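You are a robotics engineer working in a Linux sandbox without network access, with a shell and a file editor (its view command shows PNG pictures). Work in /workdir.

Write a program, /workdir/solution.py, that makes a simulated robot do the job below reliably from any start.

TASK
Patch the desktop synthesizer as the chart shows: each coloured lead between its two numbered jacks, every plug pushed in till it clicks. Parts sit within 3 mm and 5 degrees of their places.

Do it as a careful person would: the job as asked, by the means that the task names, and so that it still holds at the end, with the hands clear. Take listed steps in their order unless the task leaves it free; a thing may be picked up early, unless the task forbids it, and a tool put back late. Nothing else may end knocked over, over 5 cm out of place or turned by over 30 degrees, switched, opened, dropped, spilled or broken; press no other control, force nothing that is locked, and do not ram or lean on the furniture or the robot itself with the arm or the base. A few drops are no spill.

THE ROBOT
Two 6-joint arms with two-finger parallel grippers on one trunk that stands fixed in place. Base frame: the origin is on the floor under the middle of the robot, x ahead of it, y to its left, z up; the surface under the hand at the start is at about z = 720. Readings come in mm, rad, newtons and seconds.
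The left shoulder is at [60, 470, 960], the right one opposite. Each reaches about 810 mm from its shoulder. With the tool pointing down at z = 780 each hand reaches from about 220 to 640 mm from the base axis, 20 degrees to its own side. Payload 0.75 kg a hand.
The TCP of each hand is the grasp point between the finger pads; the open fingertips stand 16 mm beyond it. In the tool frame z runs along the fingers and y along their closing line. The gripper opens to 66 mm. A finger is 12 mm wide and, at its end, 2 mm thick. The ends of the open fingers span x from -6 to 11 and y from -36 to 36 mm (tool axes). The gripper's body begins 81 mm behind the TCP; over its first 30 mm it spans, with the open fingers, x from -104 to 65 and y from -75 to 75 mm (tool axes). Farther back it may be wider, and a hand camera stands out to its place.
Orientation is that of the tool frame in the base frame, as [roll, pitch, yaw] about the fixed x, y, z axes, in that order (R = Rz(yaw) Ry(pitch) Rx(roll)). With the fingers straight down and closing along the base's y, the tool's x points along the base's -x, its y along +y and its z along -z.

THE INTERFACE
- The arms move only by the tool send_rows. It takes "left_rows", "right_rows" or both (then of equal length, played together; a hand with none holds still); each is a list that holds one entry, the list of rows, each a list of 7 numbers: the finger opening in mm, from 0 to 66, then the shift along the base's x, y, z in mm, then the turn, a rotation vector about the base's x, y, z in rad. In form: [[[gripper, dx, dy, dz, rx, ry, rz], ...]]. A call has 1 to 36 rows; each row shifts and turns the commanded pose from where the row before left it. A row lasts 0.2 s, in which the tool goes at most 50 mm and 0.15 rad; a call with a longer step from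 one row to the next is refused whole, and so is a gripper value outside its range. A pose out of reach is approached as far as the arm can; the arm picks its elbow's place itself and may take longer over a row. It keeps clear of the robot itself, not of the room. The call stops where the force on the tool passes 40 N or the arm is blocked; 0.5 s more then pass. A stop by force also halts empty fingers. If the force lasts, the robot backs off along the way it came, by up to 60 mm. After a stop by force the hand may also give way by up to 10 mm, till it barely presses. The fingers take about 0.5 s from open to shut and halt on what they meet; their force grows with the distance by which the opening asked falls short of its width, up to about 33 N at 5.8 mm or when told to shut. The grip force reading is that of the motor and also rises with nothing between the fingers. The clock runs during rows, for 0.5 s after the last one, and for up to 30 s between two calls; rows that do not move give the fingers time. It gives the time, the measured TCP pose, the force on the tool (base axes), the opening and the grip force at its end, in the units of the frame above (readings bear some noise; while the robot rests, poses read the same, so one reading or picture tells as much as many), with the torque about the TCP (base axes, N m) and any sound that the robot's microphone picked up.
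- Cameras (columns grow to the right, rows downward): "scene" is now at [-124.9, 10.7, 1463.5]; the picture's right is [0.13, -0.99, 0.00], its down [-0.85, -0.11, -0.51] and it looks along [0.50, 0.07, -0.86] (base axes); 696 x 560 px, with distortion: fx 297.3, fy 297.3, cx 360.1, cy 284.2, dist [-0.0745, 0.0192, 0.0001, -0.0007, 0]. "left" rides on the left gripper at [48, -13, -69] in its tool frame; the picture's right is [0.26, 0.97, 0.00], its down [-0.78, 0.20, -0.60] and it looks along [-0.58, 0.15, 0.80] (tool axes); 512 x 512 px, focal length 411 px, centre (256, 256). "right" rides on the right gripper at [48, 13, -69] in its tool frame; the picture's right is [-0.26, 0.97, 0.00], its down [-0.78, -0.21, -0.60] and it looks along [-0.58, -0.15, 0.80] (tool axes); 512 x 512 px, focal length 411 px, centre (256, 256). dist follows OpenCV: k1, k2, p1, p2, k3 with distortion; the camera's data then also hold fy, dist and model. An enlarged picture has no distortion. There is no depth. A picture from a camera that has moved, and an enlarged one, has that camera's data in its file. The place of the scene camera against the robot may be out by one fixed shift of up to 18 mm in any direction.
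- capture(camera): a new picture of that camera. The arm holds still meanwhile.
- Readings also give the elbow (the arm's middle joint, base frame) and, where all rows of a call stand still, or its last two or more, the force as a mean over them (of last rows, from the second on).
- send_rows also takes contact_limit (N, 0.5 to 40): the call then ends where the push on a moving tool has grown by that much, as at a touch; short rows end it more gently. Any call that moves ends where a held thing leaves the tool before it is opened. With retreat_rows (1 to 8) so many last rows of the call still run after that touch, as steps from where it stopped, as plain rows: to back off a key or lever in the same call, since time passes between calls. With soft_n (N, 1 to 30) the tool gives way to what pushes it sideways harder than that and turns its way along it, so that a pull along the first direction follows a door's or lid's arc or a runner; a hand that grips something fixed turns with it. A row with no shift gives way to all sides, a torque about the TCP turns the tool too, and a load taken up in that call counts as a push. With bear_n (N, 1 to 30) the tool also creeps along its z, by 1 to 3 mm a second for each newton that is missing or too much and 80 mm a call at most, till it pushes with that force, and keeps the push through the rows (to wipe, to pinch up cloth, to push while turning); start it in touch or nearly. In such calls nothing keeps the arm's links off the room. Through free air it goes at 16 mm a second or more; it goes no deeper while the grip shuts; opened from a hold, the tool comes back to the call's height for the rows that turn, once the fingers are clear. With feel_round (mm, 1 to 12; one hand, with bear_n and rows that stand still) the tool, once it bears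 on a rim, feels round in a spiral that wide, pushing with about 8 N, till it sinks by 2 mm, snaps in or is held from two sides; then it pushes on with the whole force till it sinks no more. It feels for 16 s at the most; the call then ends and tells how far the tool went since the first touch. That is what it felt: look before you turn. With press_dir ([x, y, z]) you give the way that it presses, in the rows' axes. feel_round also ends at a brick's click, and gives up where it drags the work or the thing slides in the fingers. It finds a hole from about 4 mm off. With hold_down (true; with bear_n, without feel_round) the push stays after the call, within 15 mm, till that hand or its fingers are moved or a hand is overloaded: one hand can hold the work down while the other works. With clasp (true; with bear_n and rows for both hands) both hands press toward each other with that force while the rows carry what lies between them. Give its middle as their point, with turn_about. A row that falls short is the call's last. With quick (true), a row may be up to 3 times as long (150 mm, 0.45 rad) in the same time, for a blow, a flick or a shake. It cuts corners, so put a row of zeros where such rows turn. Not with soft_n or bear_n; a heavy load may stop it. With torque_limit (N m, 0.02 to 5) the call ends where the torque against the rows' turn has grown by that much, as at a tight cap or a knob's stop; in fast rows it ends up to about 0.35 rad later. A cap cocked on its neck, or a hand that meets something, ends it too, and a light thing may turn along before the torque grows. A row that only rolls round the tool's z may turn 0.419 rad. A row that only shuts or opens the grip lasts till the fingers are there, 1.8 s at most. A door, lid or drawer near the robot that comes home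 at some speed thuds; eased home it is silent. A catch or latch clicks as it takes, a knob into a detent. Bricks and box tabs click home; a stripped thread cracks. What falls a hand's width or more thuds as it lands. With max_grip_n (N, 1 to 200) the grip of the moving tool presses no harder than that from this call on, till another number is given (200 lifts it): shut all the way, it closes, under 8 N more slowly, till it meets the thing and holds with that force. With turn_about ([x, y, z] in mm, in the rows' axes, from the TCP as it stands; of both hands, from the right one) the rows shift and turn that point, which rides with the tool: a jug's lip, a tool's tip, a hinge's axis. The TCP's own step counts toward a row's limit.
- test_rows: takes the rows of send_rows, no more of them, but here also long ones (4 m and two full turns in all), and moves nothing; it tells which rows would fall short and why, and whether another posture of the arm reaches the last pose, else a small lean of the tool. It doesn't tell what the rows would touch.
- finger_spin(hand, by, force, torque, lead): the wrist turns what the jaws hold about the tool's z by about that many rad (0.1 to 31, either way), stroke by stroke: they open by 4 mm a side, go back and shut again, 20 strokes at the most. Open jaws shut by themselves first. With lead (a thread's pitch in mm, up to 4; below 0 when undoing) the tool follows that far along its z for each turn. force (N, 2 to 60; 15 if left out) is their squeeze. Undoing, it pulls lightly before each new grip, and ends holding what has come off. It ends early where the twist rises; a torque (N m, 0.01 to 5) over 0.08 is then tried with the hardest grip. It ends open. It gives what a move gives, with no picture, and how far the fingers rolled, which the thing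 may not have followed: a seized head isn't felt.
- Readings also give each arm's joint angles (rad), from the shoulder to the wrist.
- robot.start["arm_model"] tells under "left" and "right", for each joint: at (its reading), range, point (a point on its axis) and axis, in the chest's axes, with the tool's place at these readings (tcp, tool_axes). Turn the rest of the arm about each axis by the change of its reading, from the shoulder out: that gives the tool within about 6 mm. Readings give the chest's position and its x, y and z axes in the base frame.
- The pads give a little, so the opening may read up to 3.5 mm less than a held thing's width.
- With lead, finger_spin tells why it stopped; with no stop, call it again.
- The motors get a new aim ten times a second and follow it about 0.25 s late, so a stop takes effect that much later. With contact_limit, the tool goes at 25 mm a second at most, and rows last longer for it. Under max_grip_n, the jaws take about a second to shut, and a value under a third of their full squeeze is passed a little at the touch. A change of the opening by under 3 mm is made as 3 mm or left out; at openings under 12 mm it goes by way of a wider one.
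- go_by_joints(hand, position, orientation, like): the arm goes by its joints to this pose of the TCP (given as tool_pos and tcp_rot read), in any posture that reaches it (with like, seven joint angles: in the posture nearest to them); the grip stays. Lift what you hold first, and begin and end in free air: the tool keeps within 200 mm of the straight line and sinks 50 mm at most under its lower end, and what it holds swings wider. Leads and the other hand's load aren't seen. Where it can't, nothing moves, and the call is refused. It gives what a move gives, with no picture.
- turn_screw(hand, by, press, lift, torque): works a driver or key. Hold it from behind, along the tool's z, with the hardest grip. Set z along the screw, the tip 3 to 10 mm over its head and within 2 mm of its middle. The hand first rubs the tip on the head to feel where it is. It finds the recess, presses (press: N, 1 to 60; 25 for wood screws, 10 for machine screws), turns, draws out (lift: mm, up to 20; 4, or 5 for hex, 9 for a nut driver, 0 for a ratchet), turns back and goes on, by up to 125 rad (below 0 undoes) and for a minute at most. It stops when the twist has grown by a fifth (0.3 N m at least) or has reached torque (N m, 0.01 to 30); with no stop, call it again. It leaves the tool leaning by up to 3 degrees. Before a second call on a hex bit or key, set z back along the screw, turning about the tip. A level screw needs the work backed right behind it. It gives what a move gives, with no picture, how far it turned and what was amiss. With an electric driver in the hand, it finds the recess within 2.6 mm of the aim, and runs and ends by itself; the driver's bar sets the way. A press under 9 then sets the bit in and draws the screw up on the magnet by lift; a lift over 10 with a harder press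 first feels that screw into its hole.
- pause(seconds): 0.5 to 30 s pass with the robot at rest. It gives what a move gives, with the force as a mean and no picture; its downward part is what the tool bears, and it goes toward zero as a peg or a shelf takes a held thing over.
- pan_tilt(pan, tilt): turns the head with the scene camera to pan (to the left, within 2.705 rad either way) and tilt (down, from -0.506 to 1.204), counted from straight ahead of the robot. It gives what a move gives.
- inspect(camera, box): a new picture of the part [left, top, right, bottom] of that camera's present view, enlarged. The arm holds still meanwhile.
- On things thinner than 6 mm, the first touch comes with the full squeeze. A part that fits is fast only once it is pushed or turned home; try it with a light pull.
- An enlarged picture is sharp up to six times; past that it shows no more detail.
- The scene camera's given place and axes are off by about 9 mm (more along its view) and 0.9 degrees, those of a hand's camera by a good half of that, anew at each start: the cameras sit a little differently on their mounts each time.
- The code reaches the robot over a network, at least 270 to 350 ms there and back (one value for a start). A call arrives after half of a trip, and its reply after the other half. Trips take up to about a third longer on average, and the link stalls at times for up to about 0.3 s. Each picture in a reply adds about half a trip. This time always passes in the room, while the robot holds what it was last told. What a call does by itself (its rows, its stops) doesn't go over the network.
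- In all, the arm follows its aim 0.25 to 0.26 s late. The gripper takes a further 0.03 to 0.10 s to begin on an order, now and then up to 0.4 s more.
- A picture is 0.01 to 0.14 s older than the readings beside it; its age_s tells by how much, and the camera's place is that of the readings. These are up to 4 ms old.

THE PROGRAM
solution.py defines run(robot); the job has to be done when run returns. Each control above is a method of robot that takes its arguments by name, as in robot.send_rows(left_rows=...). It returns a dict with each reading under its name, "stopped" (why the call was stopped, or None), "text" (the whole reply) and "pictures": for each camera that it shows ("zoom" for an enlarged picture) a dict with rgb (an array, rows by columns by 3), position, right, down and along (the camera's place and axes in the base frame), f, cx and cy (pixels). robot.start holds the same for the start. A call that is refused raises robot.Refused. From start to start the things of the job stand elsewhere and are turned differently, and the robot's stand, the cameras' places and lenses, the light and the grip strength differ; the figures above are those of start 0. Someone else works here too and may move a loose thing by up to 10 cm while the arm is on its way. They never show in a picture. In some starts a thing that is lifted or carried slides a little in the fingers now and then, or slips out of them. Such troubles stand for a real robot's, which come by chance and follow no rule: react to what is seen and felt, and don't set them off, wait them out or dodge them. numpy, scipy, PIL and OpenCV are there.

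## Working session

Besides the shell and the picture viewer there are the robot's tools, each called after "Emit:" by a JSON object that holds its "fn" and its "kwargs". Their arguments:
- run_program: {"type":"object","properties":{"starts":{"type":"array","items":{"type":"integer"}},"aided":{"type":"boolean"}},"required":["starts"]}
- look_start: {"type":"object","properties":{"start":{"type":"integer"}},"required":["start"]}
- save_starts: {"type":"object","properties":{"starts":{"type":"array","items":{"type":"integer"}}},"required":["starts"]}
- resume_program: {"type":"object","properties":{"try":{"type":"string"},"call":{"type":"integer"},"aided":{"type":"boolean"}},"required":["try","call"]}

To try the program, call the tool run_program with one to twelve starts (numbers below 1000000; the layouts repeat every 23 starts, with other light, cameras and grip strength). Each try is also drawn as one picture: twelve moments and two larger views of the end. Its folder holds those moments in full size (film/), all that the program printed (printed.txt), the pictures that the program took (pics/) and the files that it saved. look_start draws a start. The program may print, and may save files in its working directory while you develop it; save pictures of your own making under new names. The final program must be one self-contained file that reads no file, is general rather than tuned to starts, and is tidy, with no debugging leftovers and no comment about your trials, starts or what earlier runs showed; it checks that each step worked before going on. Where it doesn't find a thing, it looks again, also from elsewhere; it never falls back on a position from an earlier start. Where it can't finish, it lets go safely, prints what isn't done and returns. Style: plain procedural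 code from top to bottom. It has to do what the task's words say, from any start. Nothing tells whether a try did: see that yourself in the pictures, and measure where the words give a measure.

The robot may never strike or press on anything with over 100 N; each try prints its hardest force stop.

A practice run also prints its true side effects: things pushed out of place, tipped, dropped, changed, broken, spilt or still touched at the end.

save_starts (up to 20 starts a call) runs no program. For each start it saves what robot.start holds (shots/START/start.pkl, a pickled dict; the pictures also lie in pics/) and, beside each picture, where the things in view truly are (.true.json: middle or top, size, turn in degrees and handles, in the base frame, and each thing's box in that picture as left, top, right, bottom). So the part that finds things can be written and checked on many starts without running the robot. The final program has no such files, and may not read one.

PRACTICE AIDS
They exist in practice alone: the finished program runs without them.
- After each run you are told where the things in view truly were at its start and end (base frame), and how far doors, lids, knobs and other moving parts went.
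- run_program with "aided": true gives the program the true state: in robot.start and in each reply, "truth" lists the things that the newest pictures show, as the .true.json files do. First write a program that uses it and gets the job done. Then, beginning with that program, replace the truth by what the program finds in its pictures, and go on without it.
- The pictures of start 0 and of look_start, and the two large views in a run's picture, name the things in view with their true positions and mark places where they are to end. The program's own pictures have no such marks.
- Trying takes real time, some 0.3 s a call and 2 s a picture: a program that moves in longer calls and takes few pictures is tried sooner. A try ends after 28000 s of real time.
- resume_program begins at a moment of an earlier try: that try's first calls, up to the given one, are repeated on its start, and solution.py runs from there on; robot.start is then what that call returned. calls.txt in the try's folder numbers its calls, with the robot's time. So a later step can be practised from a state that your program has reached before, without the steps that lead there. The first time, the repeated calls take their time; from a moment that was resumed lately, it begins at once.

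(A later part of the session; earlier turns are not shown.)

View /workdir/pics/m0.png

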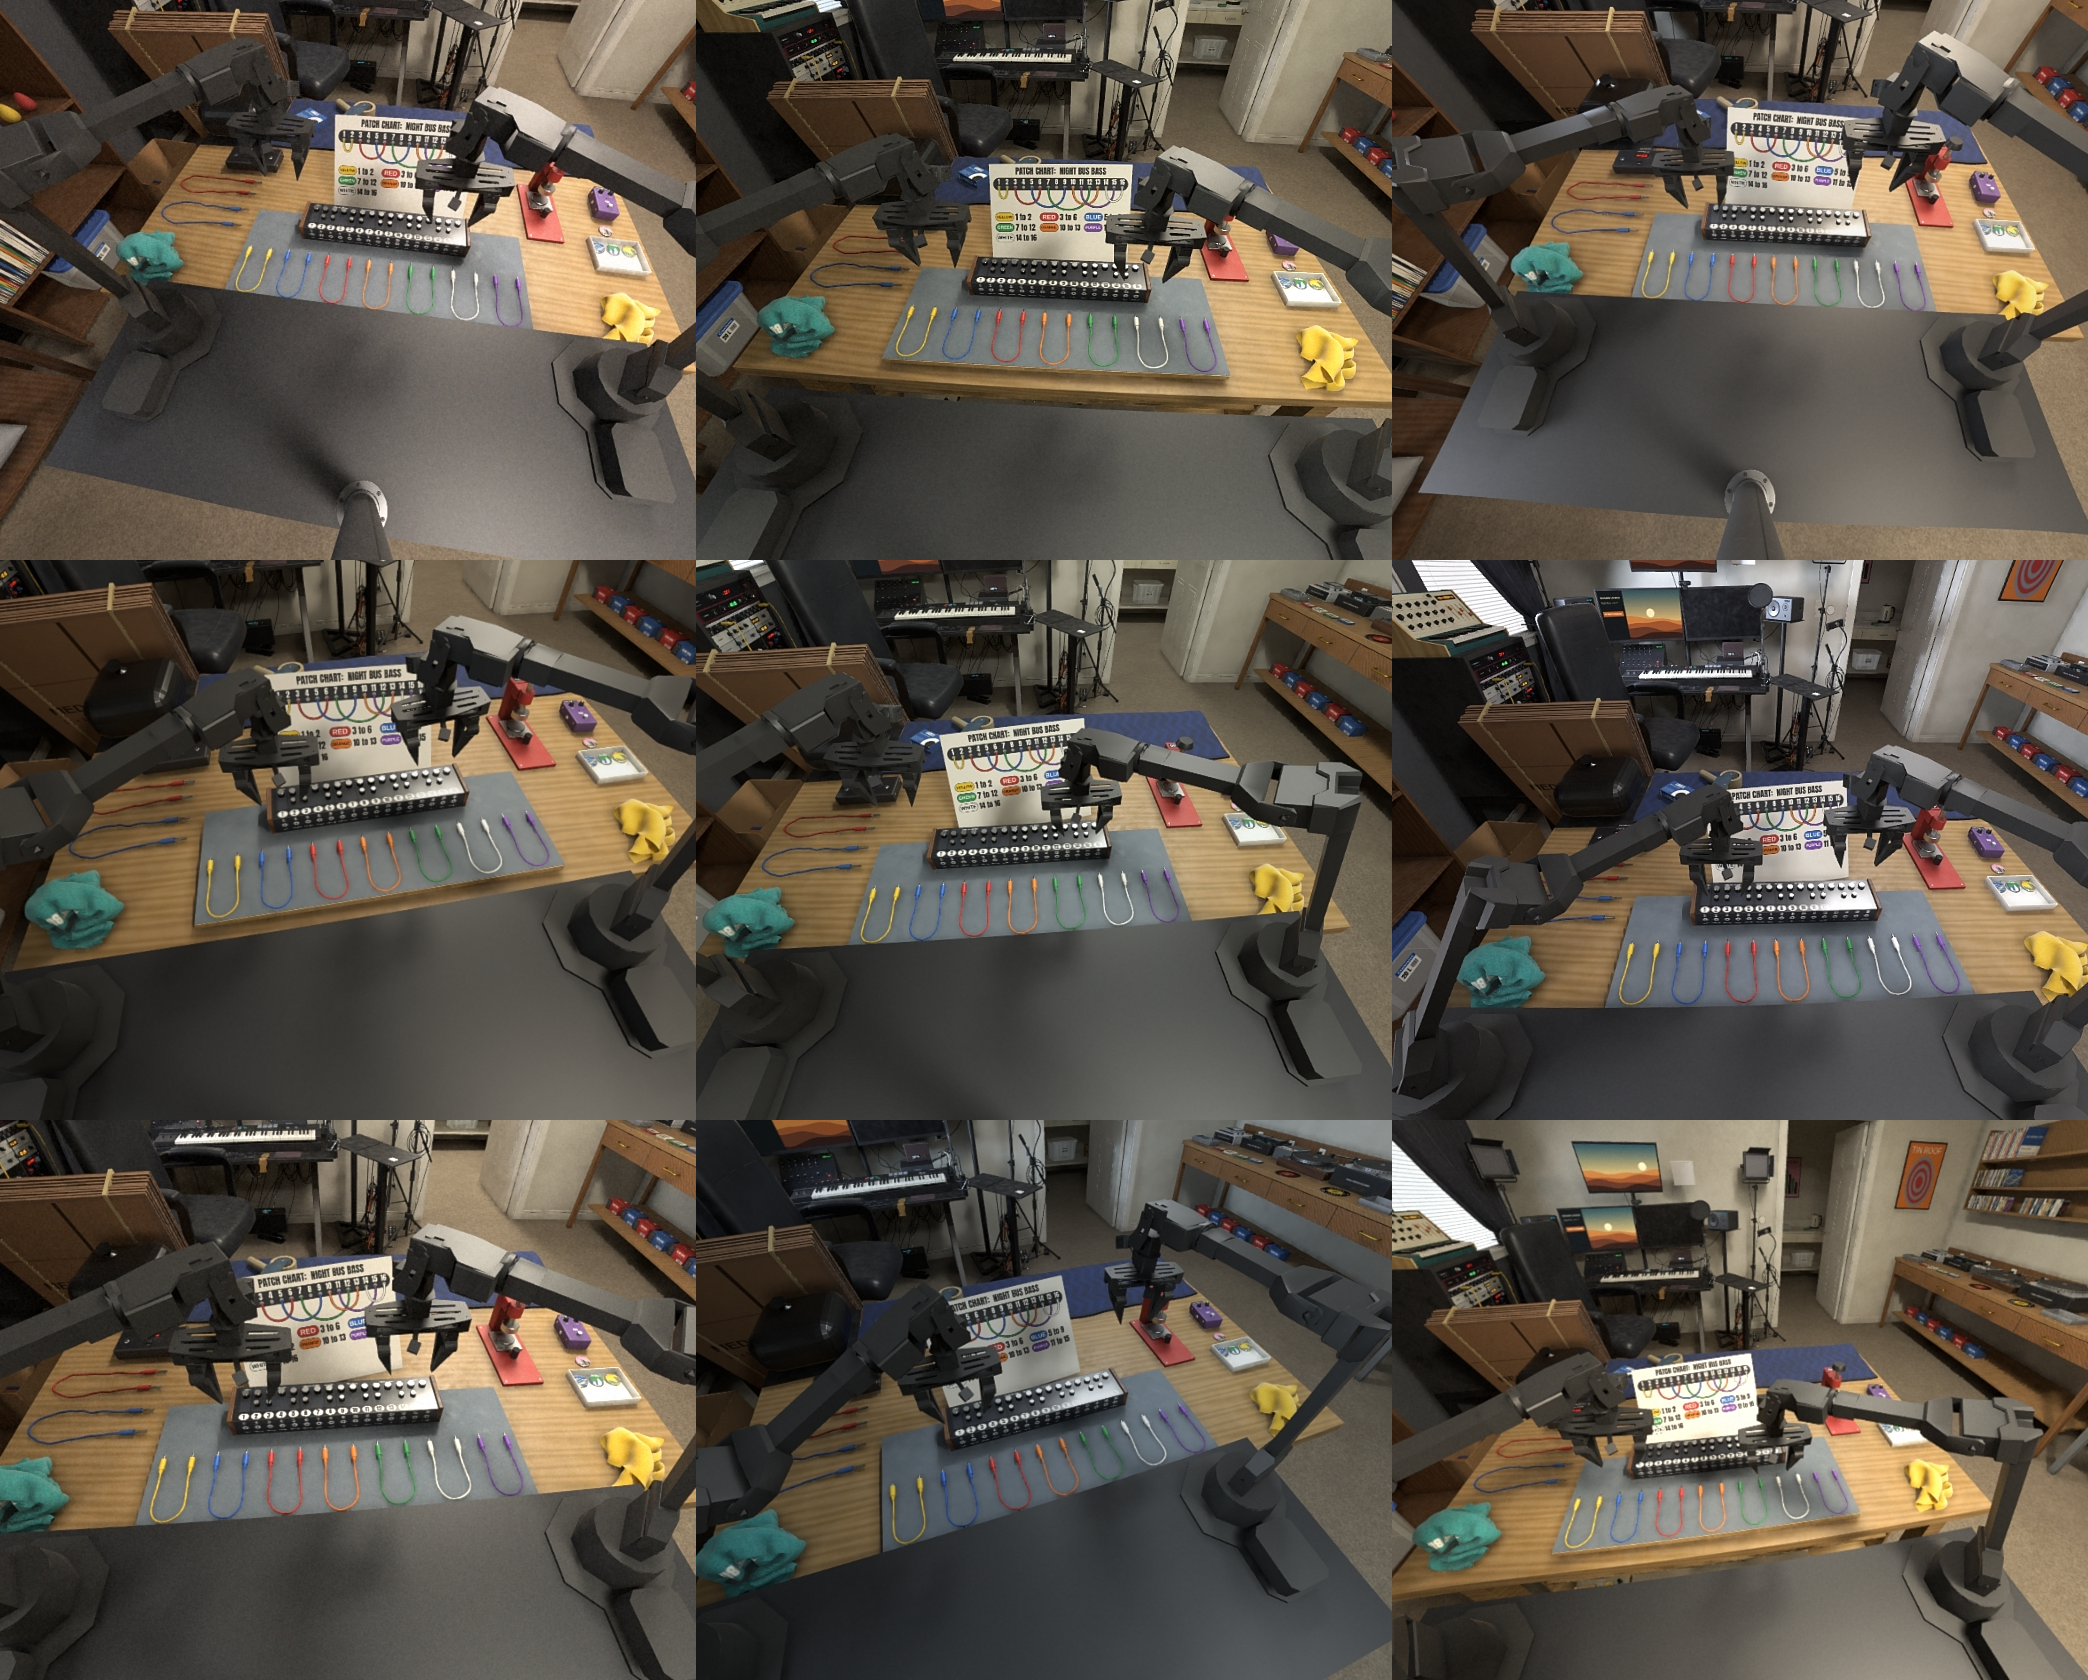

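```bash
cd /workdir; python3 -c "
import json,glob
seen=set()
for f in sorted(glob.glob('shots/*/pics/*.true.json')):
    for th in json.load(open(f))['things']:
        if 'plug' not in th['name'] and th['name'] not in seen:
            seen.add(th['name']); print(f,th)
"
cat > solution.py <<'E'
import numpy as np
from scipy.spatial.transform import Rotation as Rot
def run(robot):
    s=robot.start
    print(s.keys())
    print(s.get('truth'))
    def rows(d,n,g=66): return [[[g]+[float(x)/n for x in d] for _ in range(n)]]
    l=np.array(s['left_tool_pos']); r=np.array(s['right_tool_pos'])
    o=robot.send_rows(left_rows=rows(list(np.array([330,400,1050])-l)+[0,0,0],10), right_rows=rows(list(np.array([330,-380,1050])-r)+[0,0,0],10))
    print(o['text']); print(o.keys(), o['pictures'].keys())
    o=robot.pan_tilt(pan=0.05,tilt=0.85)
    print(o['text']); print(o['pictures'].keys())
    o=robot.capture(camera='scene')
    print(o['text'])
    o=robot.inspect(camera='scene',box=[270,130,450,290])
    print(o['text']); print({k:v for k,v in o['pictures']['zoom'].items() if k!='rgb'}, o['pictures']['zoom']['rgb'].shape)
    o=robot.inspect(camera='scene',box=[260,230,380,350])
    o=robot.inspect(camera='scene',box=[360,230,480,350])
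E
```

```text
shots/0/pics/000_left.true.json {'name': 'green synth lead', 'centre': [270.0, -90.0, 751.0], 'corners': [[331.0, -122.0, 754.0], [331.0, -58.0, 754.0], [230.0, -66.0, 750.0], [234.0, -115.0, 750.0]], 'top_z': 754.0}
shots/0/pics/000_left.true.json {'name': 'white synth lead', 'centre': [270.0, -210.0, 751.0], 'corners': [[331.0, -242.0, 754.0], [331.0, -178.0, 754.0], [230.0, -186.0, 750.0], [234.0, -235.0, 750.0]], 'top_z': 754.0}
shots/1/pics/000_left.true.json {'name': 'blue synth lead', 'centre': [369.0, 270.0, 751.0], 'corners': [[431.0, 238.0, 754.0], [431.0, 302.0, 754.0], [330.0, 294.0, 750.0], [328.0, 250.0, 750.0]], 'top_z': 754.0, 'box': [229, 2, 330, 146]}
shots/10/pics/000_left.true.json {'name': 'red synth lead', 'centre': [269.0, 0.0, 751.0], 'corners': [[331.0, -32.0, 754.0], [331.0, 32.0, 754.0], [229.0, 19.0, 750.0], [228.0, -25.0, 750.0]], 'top_z': 754.0, 'box': [177, 0, 183, 10]}
shots/23/pics/000_left.true.json {'name': 'desktop synthesizer', 'centre': [475.0, 30.0, 781.0], 'size': [494.0, 107.0, 67.0], 'yaw': -90.0, 'tilt': 0, 'foot_top_z': [748.0, 815.0], 'box': [0, 107, 321, 278]}
shots/9/pics/000_left.true.json {'name': 'orange synth lead', 'centre': [369.0, -70.0, 751.0], 'corners': [[431.0, -102.0, 754.0], [431.0, -38.0, 754.0], [329.0, -45.0, 750.0], [331.0, -93.0, 750.0]], 'top_z': 754.0, 'box': [8, 25, 89, 127]}
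```

Emit:
{"fn": "run_program", "kwargs": {"starts": [0], "aided": true}}

```text
start 0: the program ran to its end; ended at 7 s after 6 calls; force stops 0; side effects: none; picture: runs/004_start0/film.png
truly, at the start (base frame, mm): yellow synth plug middle [354.0, 422.0, 754.0], turned -90.0 degrees; yellow synth plug middle [354.0, 358.0, 754.0], turned -90.0 degrees; red synth plug middle [354.0, 182.0, 754.0], turned -90.0 degrees; red synth plug middle [354.0, 118.0, 754.0], turned -90.0 degrees; blue synth plug middle [354.0, 302.0, 754.0], turned -90.0 degrees; blue synth plug middle [354.0, 238.0, 754.0], turned -90.0 degrees; green synth plug middle [354.0, -58.0, 754.0], turned -90.0 degrees; green synth plug middle [354.0, -122.0, 754.0], turned -90.0 degrees; orange synth plug middle [354.0, 62.0, 754.0], turned -90.0 degrees; orange synth plug middle [354.0, -2.0, 754.0], turned -90.0 degrees; purple synth plug middle [354.0, -298.0, 754.0], turned -90.0 degrees; purple synth plug middle [354.0, -362.0, 754.0], turned -90.0 degrees; white synth plug middle [354.0, -178.0, 754.0], turned -90.0 degrees; white synth plug middle [354.0, -242.0, 754.0], turned -90.0 degrees; green synth lead middle [270.0, -90.0, 751.0]; white synth lead middle [270.0, -210.0, 751.0]
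truly, at the end (base frame, mm): yellow synth plug middle [354.0, 422.0, 754.0], turned -90.0 degrees; yellow synth plug middle [354.0, 358.0, 754.0], turned -90.0 degrees; red synth plug middle [354.0, 182.0, 754.0], turned -90.0 degrees; red synth plug middle [354.0, 118.0, 754.0], turned -90.0 degrees; blue synth plug middle [354.0, 302.0, 754.0], turned -90.0 degrees; blue synth plug middle [354.0, 238.0, 754.0], turned -90.0 degrees; green synth plug middle [354.0, -58.0, 754.0], turned -90.0 degrees; green synth plug middle [354.0, -122.0, 754.0], turned -90.0 degrees; orange synth plug middle [354.0, 62.0, 754.0], turned -90.0 degrees; orange synth plug middle [354.0, -2.0, 754.0], turned -90.0 degrees; purple synth plug middle [354.0, -298.0, 754.0], turned -90.0 degrees; purple synth plug middle [354.0, -362.0, 754.0], turned -90.0 degrees; white synth plug middle [354.0, -178.0, 754.0], turned -90.0 degrees; white synth plug middle [354.0, -242.0, 754.0], turned -90.0 degrees; yellow synth lead middle [269.0, 390.0, 751.0]; purple synth lead middle [269.0, -330.0, 751.0]
34.0, -235.0, 750.0]], 'top_z': 754.0}]
time_s: 2.8
left_tool_pos: [330.8, 399.0, 1051.5]
left_tcp_rot: [3.135, -0.023, 3.14]
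left_wrist_force: [9.7, -2.3, 4.5]
left_ft_torque: [0.17, 0.31, 0.02]
left_gripper_width: 66.0
left_gripper_force: 0.0
left_joint angles: [0.257, -0.244, 0.0, 1.864, 0.0, 1.546, 0.255]
left_elbow: [46.0, 474.1, 1264.9]
right_tool_pos: [329.9, -378.4, 1051.0]
right_tcp_rot: [-3.14, -0.023, -3.138]
right_wrist_force: [10.4, 3.1, 3.5]
right_ft_torque: [-0.11, 0.26, 0.0]
right_gripper_width: 66.0
right_gripper_force: 0.1
right_joint angles: [0.323, -0.229, 0.0, 1.85, 0.005, 1.545, 0.318]
right_elbow: [50.9, -473.0, 1265.8]
left joints allow a turn about the tool's z of: [3.316, -2.793]
right joints allow a turn about the tool's z of: [2.618, -3.316]
chest position: [0.1, 0.1, 960.0]
chest axes: [[1.0, 0.0, 0.0], [0.0, 1.0, 0.0], [0.0, 0.0, 1.0]]
head pan, tilt: [0.129, 1.038]
dict_keys(['stopped', 'text', 'time_s', 'left_tool_pos', 'left_tcp_rot', 'left_wrist_force', 'left_ft_torque', 'left_gripper_width', 'left_gripper_force', 'left_joint angles', 'left_elbow', 'right_tool_pos', 'right_tcp_rot', 'right_wrist_force', 'right_ft_torque', 'right_gripper_width', 'right_gripper_force', 'right_joint angles', 'right_elbow', "left joints allow a turn about the tool's z of", "right joints allow a turn about the tool's z of", 'chest position', 'chest axes', 'head pan, tilt', 'truth', 'pictures']) dict_keys([])
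time_s: 4.4
left_tool_pos: [330.6, 399.4, 1051.3]
left_tcp_rot: [3.135, -0.023, 3.138]
left_wrist_force: [8.3, -2.8, 3.8]
left_ft_torque: [0.13, 0.29, 0.0]
left_gripper_width: 66.0
left_gripper_force: 0.1
left_joint angles: [0.255, -0.246, 0.0, 1.866, 0.0, 1.546, 0.251]
left_elbow: [45.0, 474.1, 1265.0]
right_tool_pos: [329.4, -379.1, 1051.1]
right_tcp_rot: [-3.14, -0.023, -3.138]
right_wrist_force: [9.4, 4.0, 4.2]
right_ft_torque: [-0.08, 0.18, -0.01]
right_gripper_width: 66.0
right_gripper_force: 0.2
right_joint angles: [0.321, -0.232, 0.0, 1.852, 0.005, 1.545, 0.318]
right_elbow: [50.0, -473.0, 1266.0]
chest position: [0.1, 0.1, 960.0]
chest axes: [[1.0, 0.0, 0.0], [0.0, 1.0, 0.0], [0.0, 0.0, 1.0]]
head pan, tilt: [0.052, 0.85]
dict_keys([])
taken
3.42 times; it has an f, cx and cy of its own
{'position': array([-108.6,    5.1, 1480.7]), 'right': array([ 0.0519, -0.9987,  0.    ]), 'down': array([-0.7503, -0.039 , -0.6599]), 'along': array([ 0.6591,  0.0343, -0.7513]), 'f': 1017.6, 'cx': 347.9, 'cy': 541.9, 'age_s': 0.032} (562, 696, 3)
```

```bash
cd /workdir; ls runs/004_start0 runs/004_start0/*/; cat runs/004_start0/calls.txt
```

```text
runs/004_start0:
calls.txt
film
film.png
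pics
printed.txt
solution.py

runs/004_start0/film/:
00_0s.png
01_0s.png
02_0s.png
03_5s.png
04_5s.png
05_5s.png
06_5s.png
07_5s.png
08_5s.png
09_7s.png
10_7s.png
11_7s.png

runs/004_start0/pics/:
000_left.json
000_left.png
000_right.json
000_right.png
000_scene.json
000_scene.png
003_scene.json
003_scene.png
004_zoom.json
004_zoom.png
005_zoom.json
005_zoom.png
006_zoom.json
006_zoom.png
1 2.8 s send_rows
2 4.4 s pan_tilt
3 4.8 s capture
4 5.4 s inspect
5 6.0 s inspect
6 6.6 s inspect
```

View /workdir/runs/004_start0/pics/004_zoom.png

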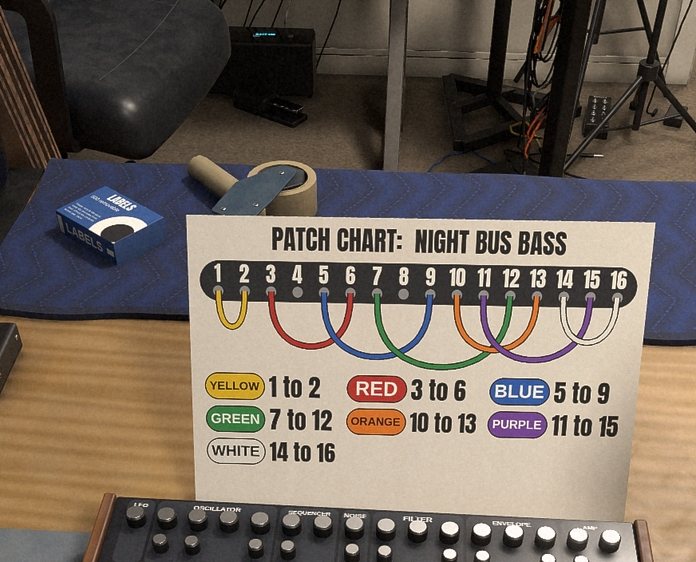

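View /workdir/runs/004_start0/pics/005_zoom.png

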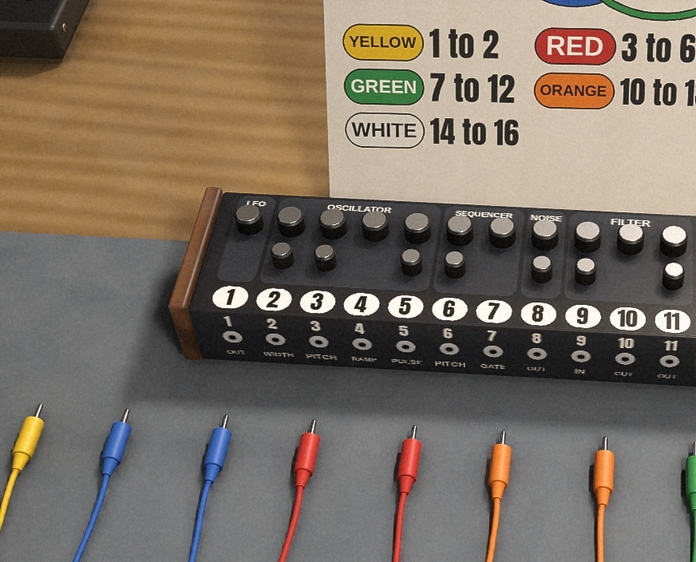

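View /workdir/runs/004_start0/film.png

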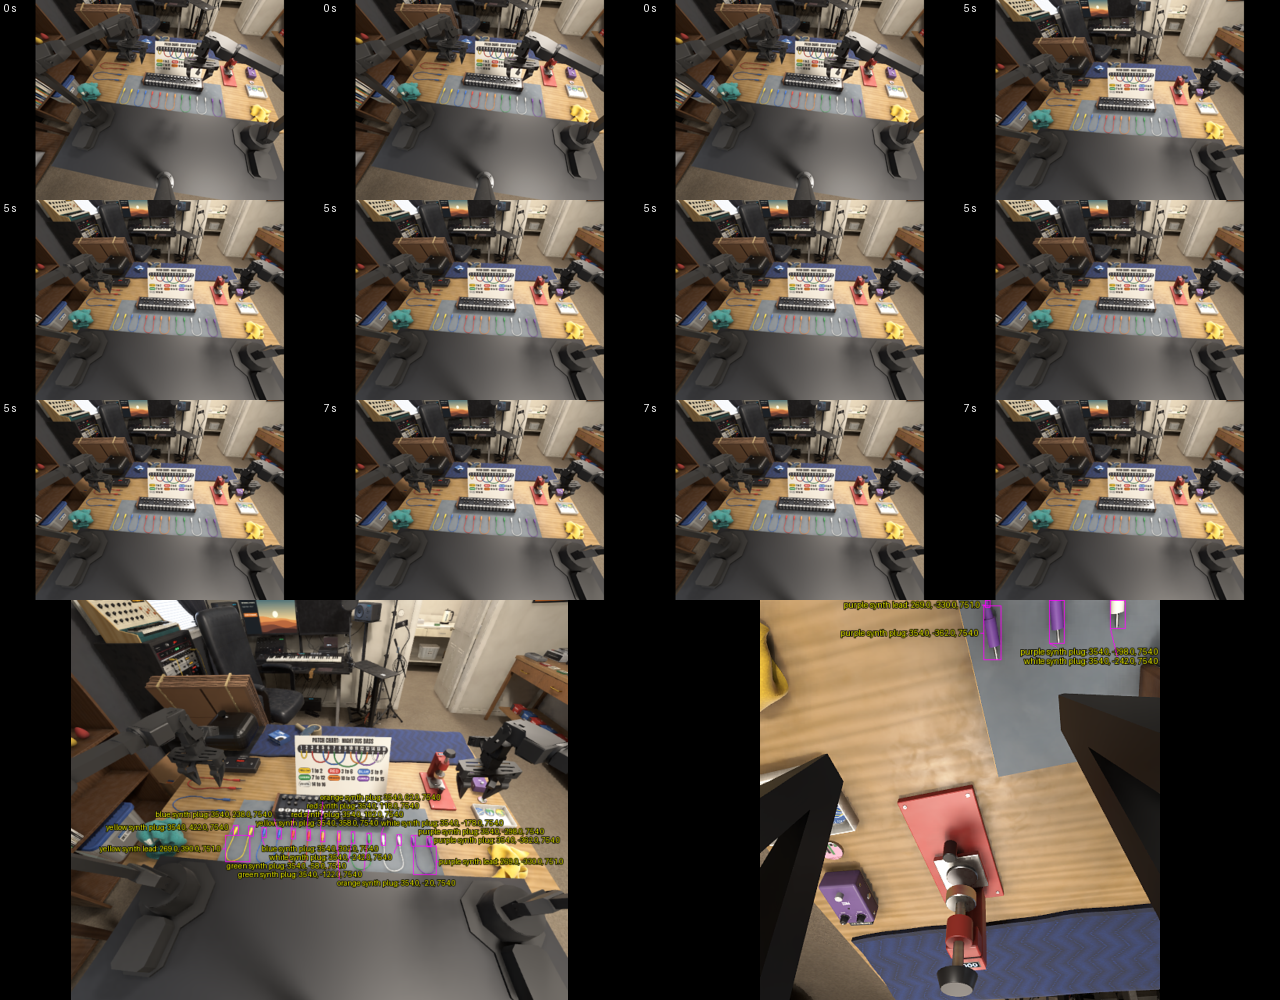

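```bash
cd /workdir; mkdir -p dev; cat > dev/base.py <<'E'
import numpy as np, pickle, json
from scipy.spatial.transform import Rotation as Rot
np.set_printoptions(precision=2,suppress=True,linewidth=200)
S={}
def pose(h):
    o=S['o']; return np.array(o[h+'_tool_pos'],float), Rot.from_euler('xyz',o[h+'_tcp_rot']).as_matrix()
def toolR(pitch=0,yaw=0,roll=0):
    return Rot.from_euler('xyz',[np.radians(roll),-np.radians(pitch),np.radians(yaw)]).as_matrix()@np.diag([-1.,1,-1])
def brief(h):
    o=S['o']; p,R=pose(h)
    e=Rot.from_matrix(R@np.diag([-1.,1,-1])).as_euler('xyz',degrees=True)
    extra={k:v for k,v in o.items() if k not in ('text','truth','pictures','stopped','time_s') and not k.startswith(('left','right','chest','head'))}
    return f"t={o['time_s']} p={p} rpy={e} F={o[h+'_wrist_force']} w={o[h+'_gripper_width']} g={o[h+'_gripper_force']} stop={o['stopped']} {extra}"
def send(h,rows,**kw):
    S['o']=S['r'].send_rows(**{h+'_rows':[[[float(x) for x in r] for r in rows]]},**kw)
    print('  ',h,brief(h)); return S['o']
def rel(h,d,g,rv=(0,0,0),n=None,step=25,**kw):
    d=np.array(d,float); rv=np.array(rv,float)
    n=n or int(max(1,np.ceil(np.linalg.norm(d)/step),np.ceil(np.linalg.norm(rv)/0.1)))
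    return send(h,[[g,*(d/n),*(rv/n)]]*n,**kw)
def goto(h,p,R,g,**kw):
    p0,R0=pose(h)
    return rel(h,np.array(p)-p0,g,Rot.from_matrix(R@R0.T).as_rotvec(),**kw)
def snap(cam,tag,box=None):
    o=S['r'].capture(camera=cam) if box is None else S['r'].inspect(camera=cam,box=box)
    pic=o['pictures']['zoom' if box else cam]
    pickle.dump(dict(pic=pic,o={k:v for k,v in S['o'].items() if k!='pictures'},truth=o.get('truth')),open(tag+'.pkl','wb'))
    return pic,o.get('truth')
def init(robot):
    S['r']=robot; S['o']=robot.start
E
cat > dev/e1.py <<'E'
def run(robot):
    init(robot); h='left'
    goto('right',[330,-380,1050],toolR(),66)
    goto(h,[330,182,900],toolR(),30); snap(h,'a')
    goto(h,[352,182,830],toolR(),30); snap(h,'b')
    goto(h,[352,182,790],toolR(),30); snap(h,'c')
    goto(h,[352,182,830],toolR(25),30); snap(h,'d')
    goto(h,[352,182,790],toolR(25),30); snap(h,'e')
    goto(h,[352,182,790],toolR(25),12); snap(h,'f')
    goto(h,[352,182,790],toolR(25),0); snap(h,'g')
    snap('scene','h',[260,180,380,300])
E
cat dev/base.py dev/e1.py > solution.py
```

```text
(no output)
```

Emit:
{"fn": "run_program", "kwargs": {"starts": [0], "aided": true}}

```text
start 0: the program ran to its end; ended at 19 s after 16 calls; force stops 0; side effects: none; picture: runs/005_start0/film.png
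truly, at the start (base frame, mm): yellow synth plug middle [354.0, 422.0, 754.0], turned -90.0 degrees; yellow synth plug middle [354.0, 358.0, 754.0], turned -90.0 degrees; red synth plug middle [354.0, 182.0, 754.0], turned -90.0 degrees; red synth plug middle [354.0, 118.0, 754.0], turned -90.0 degrees; blue synth plug middle [354.0, 302.0, 754.0], turned -90.0 degrees; blue synth plug middle [354.0, 238.0, 754.0], turned -90.0 degrees; green synth plug middle [354.0, -58.0, 754.0], turned -90.0 degrees; green synth plug middle [354.0, -122.0, 754.0], turned -90.0 degrees; orange synth plug middle [354.0, 62.0, 754.0], turned -90.0 degrees; orange synth plug middle [354.0, -2.0, 754.0], turned -90.0 degrees; purple synth plug middle [354.0, -298.0, 754.0], turned -90.0 degrees; purple synth plug middle [354.0, -362.0, 754.0], turned -90.0 degrees; white synth plug middle [354.0, -178.0, 754.0], turned -90.0 degrees; white synth plug middle [354.0, -242.0, 754.0], turned -90.0 degrees; green synth lead middle [270.0, -90.0, 751.0]; white synth lead middle [270.0, -210.0, 751.0]
truly, at the end (base frame, mm): yellow synth plug middle [354.0, 422.0, 754.0], turned -90.0 degrees; yellow synth plug middle [354.0, 358.0, 754.0], turned -90.0 degrees; red synth plug middle [354.0, 182.0, 754.0], turned -90.0 degrees; red synth plug middle [354.0, 118.0, 754.0], turned -90.0 degrees; blue synth plug middle [354.0, 302.0, 754.0], turned -90.0 degrees; blue synth plug middle [354.0, 238.0, 754.0], turned -90.0 degrees; green synth plug middle [354.0, -58.0, 754.0], turned -90.0 degrees; green synth plug middle [354.0, -122.0, 754.0], turned -90.0 degrees; orange synth plug middle [354.0, 62.0, 754.0], turned -90.0 degrees; orange synth plug middle [354.0, -2.0, 754.0],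 turned -90.0 degrees; purple synth plug middle [354.0, -298.0, 754.0], turned -90.0 degrees; purple synth plug middle [354.0, -362.0, 754.0], turned -90.0 degrees; white synth plug middle [354.0, -178.0, 754.0], turned -90.0 degrees; white synth plug middle [354.0, -242.0, 754.0], turned -90.0 degrees; red synth lead middle [269.0, 150.0, 751.0]; blue synth lead middle [269.0, 270.0, 751.0]
   right t=3.2 p=[ 330.4 -378.5 1053.1] rpy=[ 0.32  0.4  -0.09] F=[9.2, 4.8, 4.2] w=66.0 g=0.1 stop=None {}
   left t=5.7 p=[329.4 182.1 904.1] rpy=[-0.44 -0.17 -0.03] F=[1.8, -1.5, 4.6] w=30.0 g=0.1 stop=None {}
   left t=7.9 p=[352.  182.  830.1] rpy=[-0.09 -0.17  0.09] F=[0.8, -1.7, 3.8] w=30.0 g=0.0 stop=None {}
   left t=9.9 p=[351.3 182.5 789.4] rpy=[-0.09 -0.17  0.03] F=[1.9, -2.7, 4.3] w=30.0 g=0.0 stop=None {}
   left t=12.3 p=[351.6 184.  819.8] rpy=[  1.12 -24.06  -0.21] F=[6.7, -9.3, -5.0] w=30.0 g=0.1 stop=None {}
   left t=14.2 p=[354.5 180.2 800.9] rpy=[ -0.72 -26.01   0.38] F=[1.0, -2.5, 5.0] w=30.0 g=0.0 stop=None {}
   left t=15.8 p=[350.4 182.2 789.3] rpy=[ -0.21 -24.98  -0.21] F=[-0.8, 1.7, 2.3] w=11.9 g=0.0 stop=None {}
   left t=18.0 p=[349.8 184.1 787.3] rpy=[  0.38 -24.81  -0.21] F=[-5.0, 6.5, 3.3] w=0.0 g=26.4 stop=None {}
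```

```bash
cd /workdir; cat > dev/mont.py <<'E'
import sys,cv2,numpy as np,pickle,os
def load(f):
    if f.endswith('.pkl'):
        d=pickle.load(open(f,'rb')); return np.ascontiguousarray(d['pic']['rgb'][:,:,::-1])
    return cv2.imread(f)
def mont(files,out,cols=3,size=512,label=True):
    ims=[]
    for f in files:
        im=load(f) if isinstance(f,str) else f
        s=size/max(im.shape[:2]); im=cv2.resize(im,None,fx=s,fy=s,interpolation=cv2.INTER_AREA)
        c=np.zeros((size,size,3),np.uint8); c[:im.shape[0],:im.shape[1]]=im[:size,:size]
        if label and isinstance(f,str): cv2.putText(c,os.path.basename(f)[:-4],(4,size-6),0,0.5,(0,255,255),1)
        ims.append(c)
    while len(ims)%cols: ims.append(np.zeros_like(ims[0]))
    cv2.imwrite(out,np.vstack([np.hstack(ims[i:i+cols]) for i in range(0,len(ims),cols)]))
if __name__=='__main__':
    mont(sys.argv[3:],'/workdir/pics/v.png',int(sys.argv[1]),int(sys.argv[2]))
E
ls runs/005_start0; cd runs/005_start0; python3 ../../dev/mont.py 4 400 {a,b,c,d,e,f,g,h}.pkl
```

```text
a.pkl
b.pkl
c.pkl
calls.txt
d.pkl
e.pkl
f.pkl
film
film.png
g.pkl
h.pkl
pics
printed.txt
solution.py
```

View /workdir/pics/v.png

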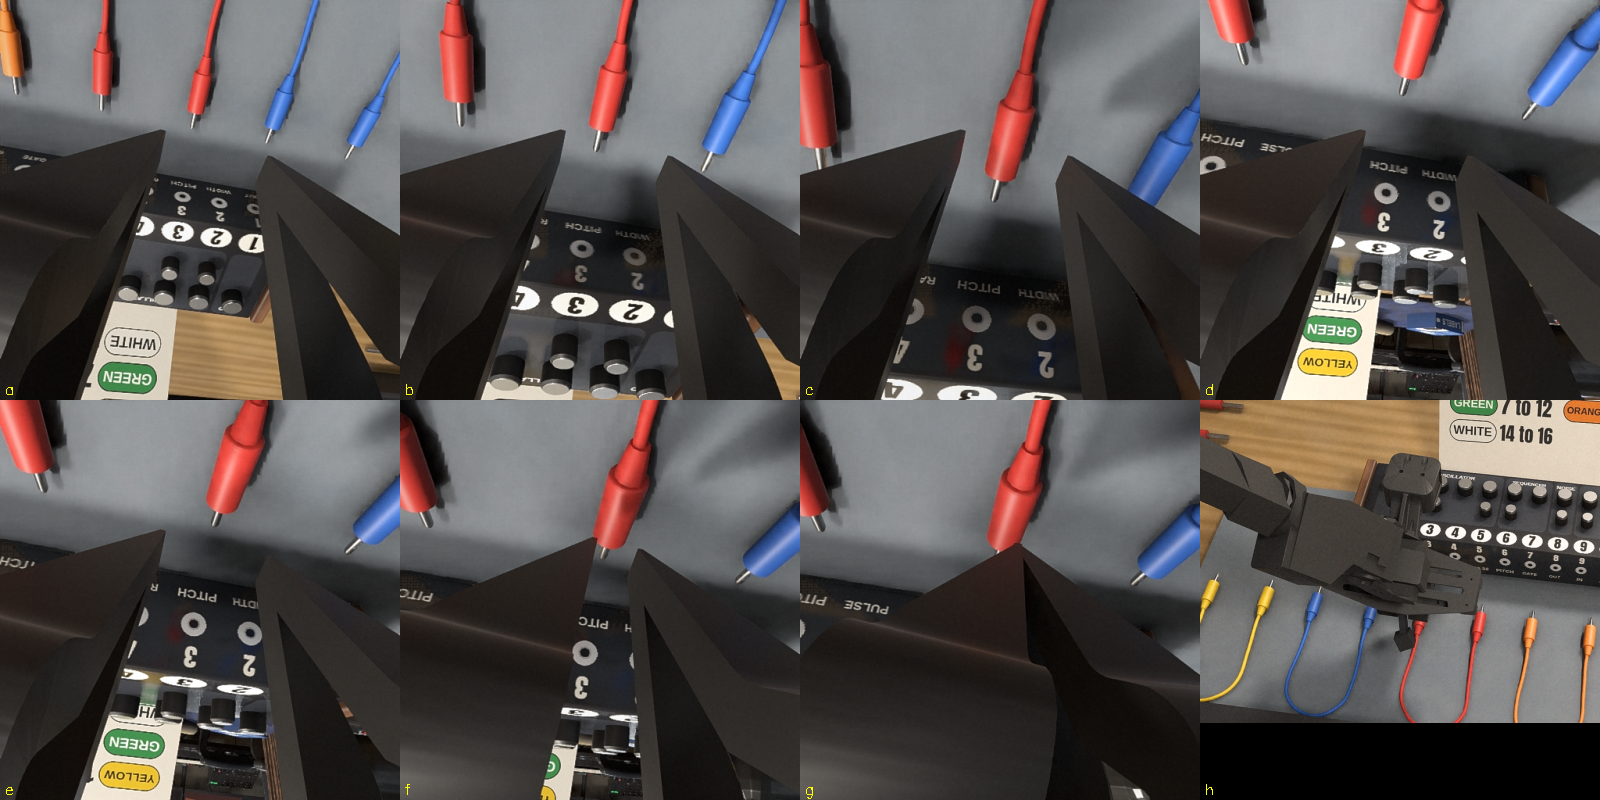

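```bash
cd /workdir; cat > dev/e2.py <<'E'
LOG=[]
def run(robot):
    init(robot); h='left'
    goto('right',[330,-380,1050],toolR(),66)
    k=0
    for p,R in [([300,250,950],toolR()),([300,150,900],toolR(10)),([300,50,900],toolR(10)),([300,-80,900],toolR(10,-10)),([320,30,850],toolR(20)),([320,200,850],toolR(20,15)),([360,200,900],toolR(-15)),([360,100,900],toolR(-15,-20)),([340,150,820],toolR(0))]:
        goto(h,p,R,66); snap(h,'v%d'%k); k+=1
    print('steps')
    for ax in range(3):
        for sg,n in ((1,8),(-1,12),(1,4)):
            for i in range(n):
                d=np.zeros(3); d[ax]=sg*1.5
                rel(h,d,66,n=1); LOG.append((d,{k:v for k,v in S['o'].items() if k not in('pictures','truth')}))
    for i in range(3):
        S['o']=robot.pause(seconds=1); print(brief(h))
    for i in range(3):
        rel(h,[0,0,0],66,n=3)
    pickle.dump(LOG,open('log.pkl','wb'))
E
cat dev/base.py dev/e2.py > solution.py
```

```text
(no output)
```

Emit:
{"fn": "run_program", "kwargs": {"starts": [0], "aided": true}}

```text
start 0: the program ran to its end; ended at 118 s after 97 calls; force stops 0; side effects: none; picture: runs/006_start0/film.png
truly, at the start (base frame, mm): yellow synth plug middle [354.0, 422.0, 754.0], turned -90.0 degrees; yellow synth plug middle [354.0, 358.0, 754.0], turned -90.0 degrees; red synth plug middle [354.0, 182.0, 754.0], turned -90.0 degrees; red synth plug middle [354.0, 118.0, 754.0], turned -90.0 degrees; blue synth plug middle [354.0, 302.0, 754.0], turned -90.0 degrees; blue synth plug middle [354.0, 238.0, 754.0], turned -90.0 degrees; green synth plug middle [354.0, -58.0, 754.0], turned -90.0 degrees; green synth plug middle [354.0, -122.0, 754.0], turned -90.0 degrees; orange synth plug middle [354.0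, 62.0, 754.0], turned -90.0 degrees; orange synth plug middle [354.0, -2.0, 754.0], turned -90.0 degrees; purple synth plug middle [354.0, -298.0, 754.0], turned -90.0 degrees; purple synth plug middle [354.0, -362.0, 754.0], turned -90.0 degrees; white synth plug middle [354.0, -178.0, 754.0], turned -90.0 degrees; white synth plug middle [354.0, -242.0, 754.0], turned -90.0 degrees; green synth lead middle [270.0, -90.0, 751.0]; white synth lead middle [270.0, -210.0, 751.0]
truly, at the end (base frame, mm): yellow synth plug middle [354.0, 422.0, 754.0], turned -90.0 degrees; yellow synth plug middle [354.0, 358.0, 754.0], turned -90.0 degrees; red synth plug middle [354.0, 182.0, 754.0], turned -90.0 degrees; red synth plug middle [354.0, 118.0, 754.0], turned -90.0 degrees; blue synth plug middle [354.0, 302.0, 754.0], turned -90.0 degrees; blue synth plug middle [354.0, 238.0, 754.0], turned -90.0 degrees; green synth plug middle [354.0, -58.0, 754.0], turned -90.0 degrees; green synth plug middle [354.0, -122.0, 754.0], turned -90.0 degrees; orange synth plug middle [354.0, 62.0, 754.0], turned -90.0 degrees; orange synth plug middle [354.0, -2.0, 754.0], turned -90.0 degrees; purple synth plug middle [354.0, -298.0, 754.0], turned -90.0 degrees; purple synth plug middle [354.0, -362.0, 754.0], turned -90.0 degrees; white synth plug middle [354.0, -178.0, 754.0], turned -90.0 degrees; white synth plug middle [354.0, -242.0, 754.0], turned -90.0 degrees; red synth lead middle [269.0, 150.0, 751.0]; slate patch board middle [370.0, 30.0, 734.0], turned -90.0 degrees
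7  0.52 -0.38] F=[3.2, -3.4, -8.1] w=66.0 g=0.1 stop=None {}
   left t=89.4 p=[338.1 152.3 823.8] rpy=[ 1.01  0.4  -0.44] F=[3.5, -4.9, -8.1] w=66.0 g=0.1 stop=None {}
   left t=90.7 p=[338.1 152.3 824.3] rpy=[ 1.01  0.52 -0.44] F=[0.9, -0.7, -6.2] w=66.0 g=0.1 stop=None {}
   left t=91.7 p=[338.  152.4 824.7] rpy=[ 1.01  0.4  -0.44] F=[4.3, -4.9, -2.9] w=66.0 g=0.1 stop=None {}
   left t=92.8 p=[338.5 151.5 824.6] rpy=[ 0.78  0.29 -0.38] F=[3.0, -3.7, -1.8] w=66.0 g=0.1 stop=None {}
   left t=93.9 p=[339.3 150.8 824.5] rpy=[ 0.61  0.06 -0.38] F=[3.1, -4.4, 0.1] w=66.0 g=0.2 stop=None {}
   left t=95.0 p=[339.8 150.2 824.6] rpy=[ 0.44 -0.11 -0.44] F=[1.2, -3.1, 1.5] w=66.0 g=0.0 stop=None {}
   left t=96.3 p=[340.2 149.8 824.5] rpy=[ 0.26 -0.23 -0.49] F=[3.4, -4.7, 2.9] w=66.0 g=0.2 stop=None {}
   left t=97.4 p=[340.8 149.4 824.3] rpy=[ 0.09 -0.34 -0.49] F=[0.5, -1.2, 3.0] w=66.0 g=0.1 stop=None {}
   left t=98.6 p=[341.  148.9 823.9] rpy=[ 0.03 -0.4  -0.49] F=[0.8, 0.0, 4.9] w=66.0 g=0.1 stop=None {}
   left t=99.6 p=[341.  148.5 822.8] rpy=[-0.09 -0.52 -0.49] F=[0.8, -2.2, 4.4] w=66.0 g=0.1 stop=None {}
   left t=100.7 p=[341.4 148.8 821.9] rpy=[-0.09 -0.52 -0.49] F=[1.6, -1.7, 5.2] w=66.0 g=0.0 stop=None {}
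   left t=101.8 p=[341.4 148.7 820.6] rpy=[-0.09 -0.52 -0.49] F=[2.0, -1.9, 4.3] w=66.0 g=0.0 stop=None {}
   left t=102.9 p=[341.2 148.7 817.9] rpy=[ 0.03 -0.4  -0.49] F=[0.6, -2.0, 4.1] w=66.0 g=0.1 stop=None {}
   left t=104.0 p=[341.1 148.8 817.7] rpy=[ 0.03 -0.4  -0.49] F=[1.1, -1.4, 2.4] w=66.0 g=0.1 stop=None {}
   left t=105.0 p=[341.1 149.  817.6] rpy=[ 0.09 -0.4  -0.49] F=[1.5, -1.6, 0.0] w=66.0 g=0.0 stop=None {}
   left t=106.1 p=[340.2 150.2 817.6] rpy=[ 0.26 -0.11 -0.49] F=[-0.7, 1.1, -1.3] w=66.0 g=0.0 stop=None {}
   left t=107.3 p=[339.9 150.6 817.7] rpy=[ 0.49  0.   -0.49] F=[-0.9, 0.9, -2.5] w=66.0 g=0.0 stop=None {}
t=109.2 p=[340.  150.6 817.8] rpy=[ 0.38  0.   -0.44] F=[-1.0, 0.3, -1.9] w=66.0 g=0.0 stop=None {}
t=111.0 p=[340.  150.6 817.9] rpy=[ 0.38  0.   -0.44] F=[-0.8, 0.2, -3.3] w=66.0 g=0.1 stop=None {}
t=113.0 p=[340.1 150.6 818.1] rpy=[ 0.38  0.   -0.44] F=[0.0, -1.0, -1.6] w=66.0 g=0.0 stop=None {}
   left t=114.5 p=[340.1 150.6 818.1] rpy=[ 0.38  0.   -0.44] F=[0.2, -0.3, -1.6] w=66.0 g=0.1 stop=None {}
   left t=116.0 p=[339.9 150.2 818.3] rpy=[ 0.38  0.   -0.44] F=[-0.5, -0.7, -2.2] w=66.0 g=0.0 stop=None {}
   left t=117.5 p=[339.9 150.2 818.4] rpy=[ 0.38  0.   -0.44] F=[-0.3, 0.0, -1.7] w=66.0 g=0.1 stop=None {}
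```

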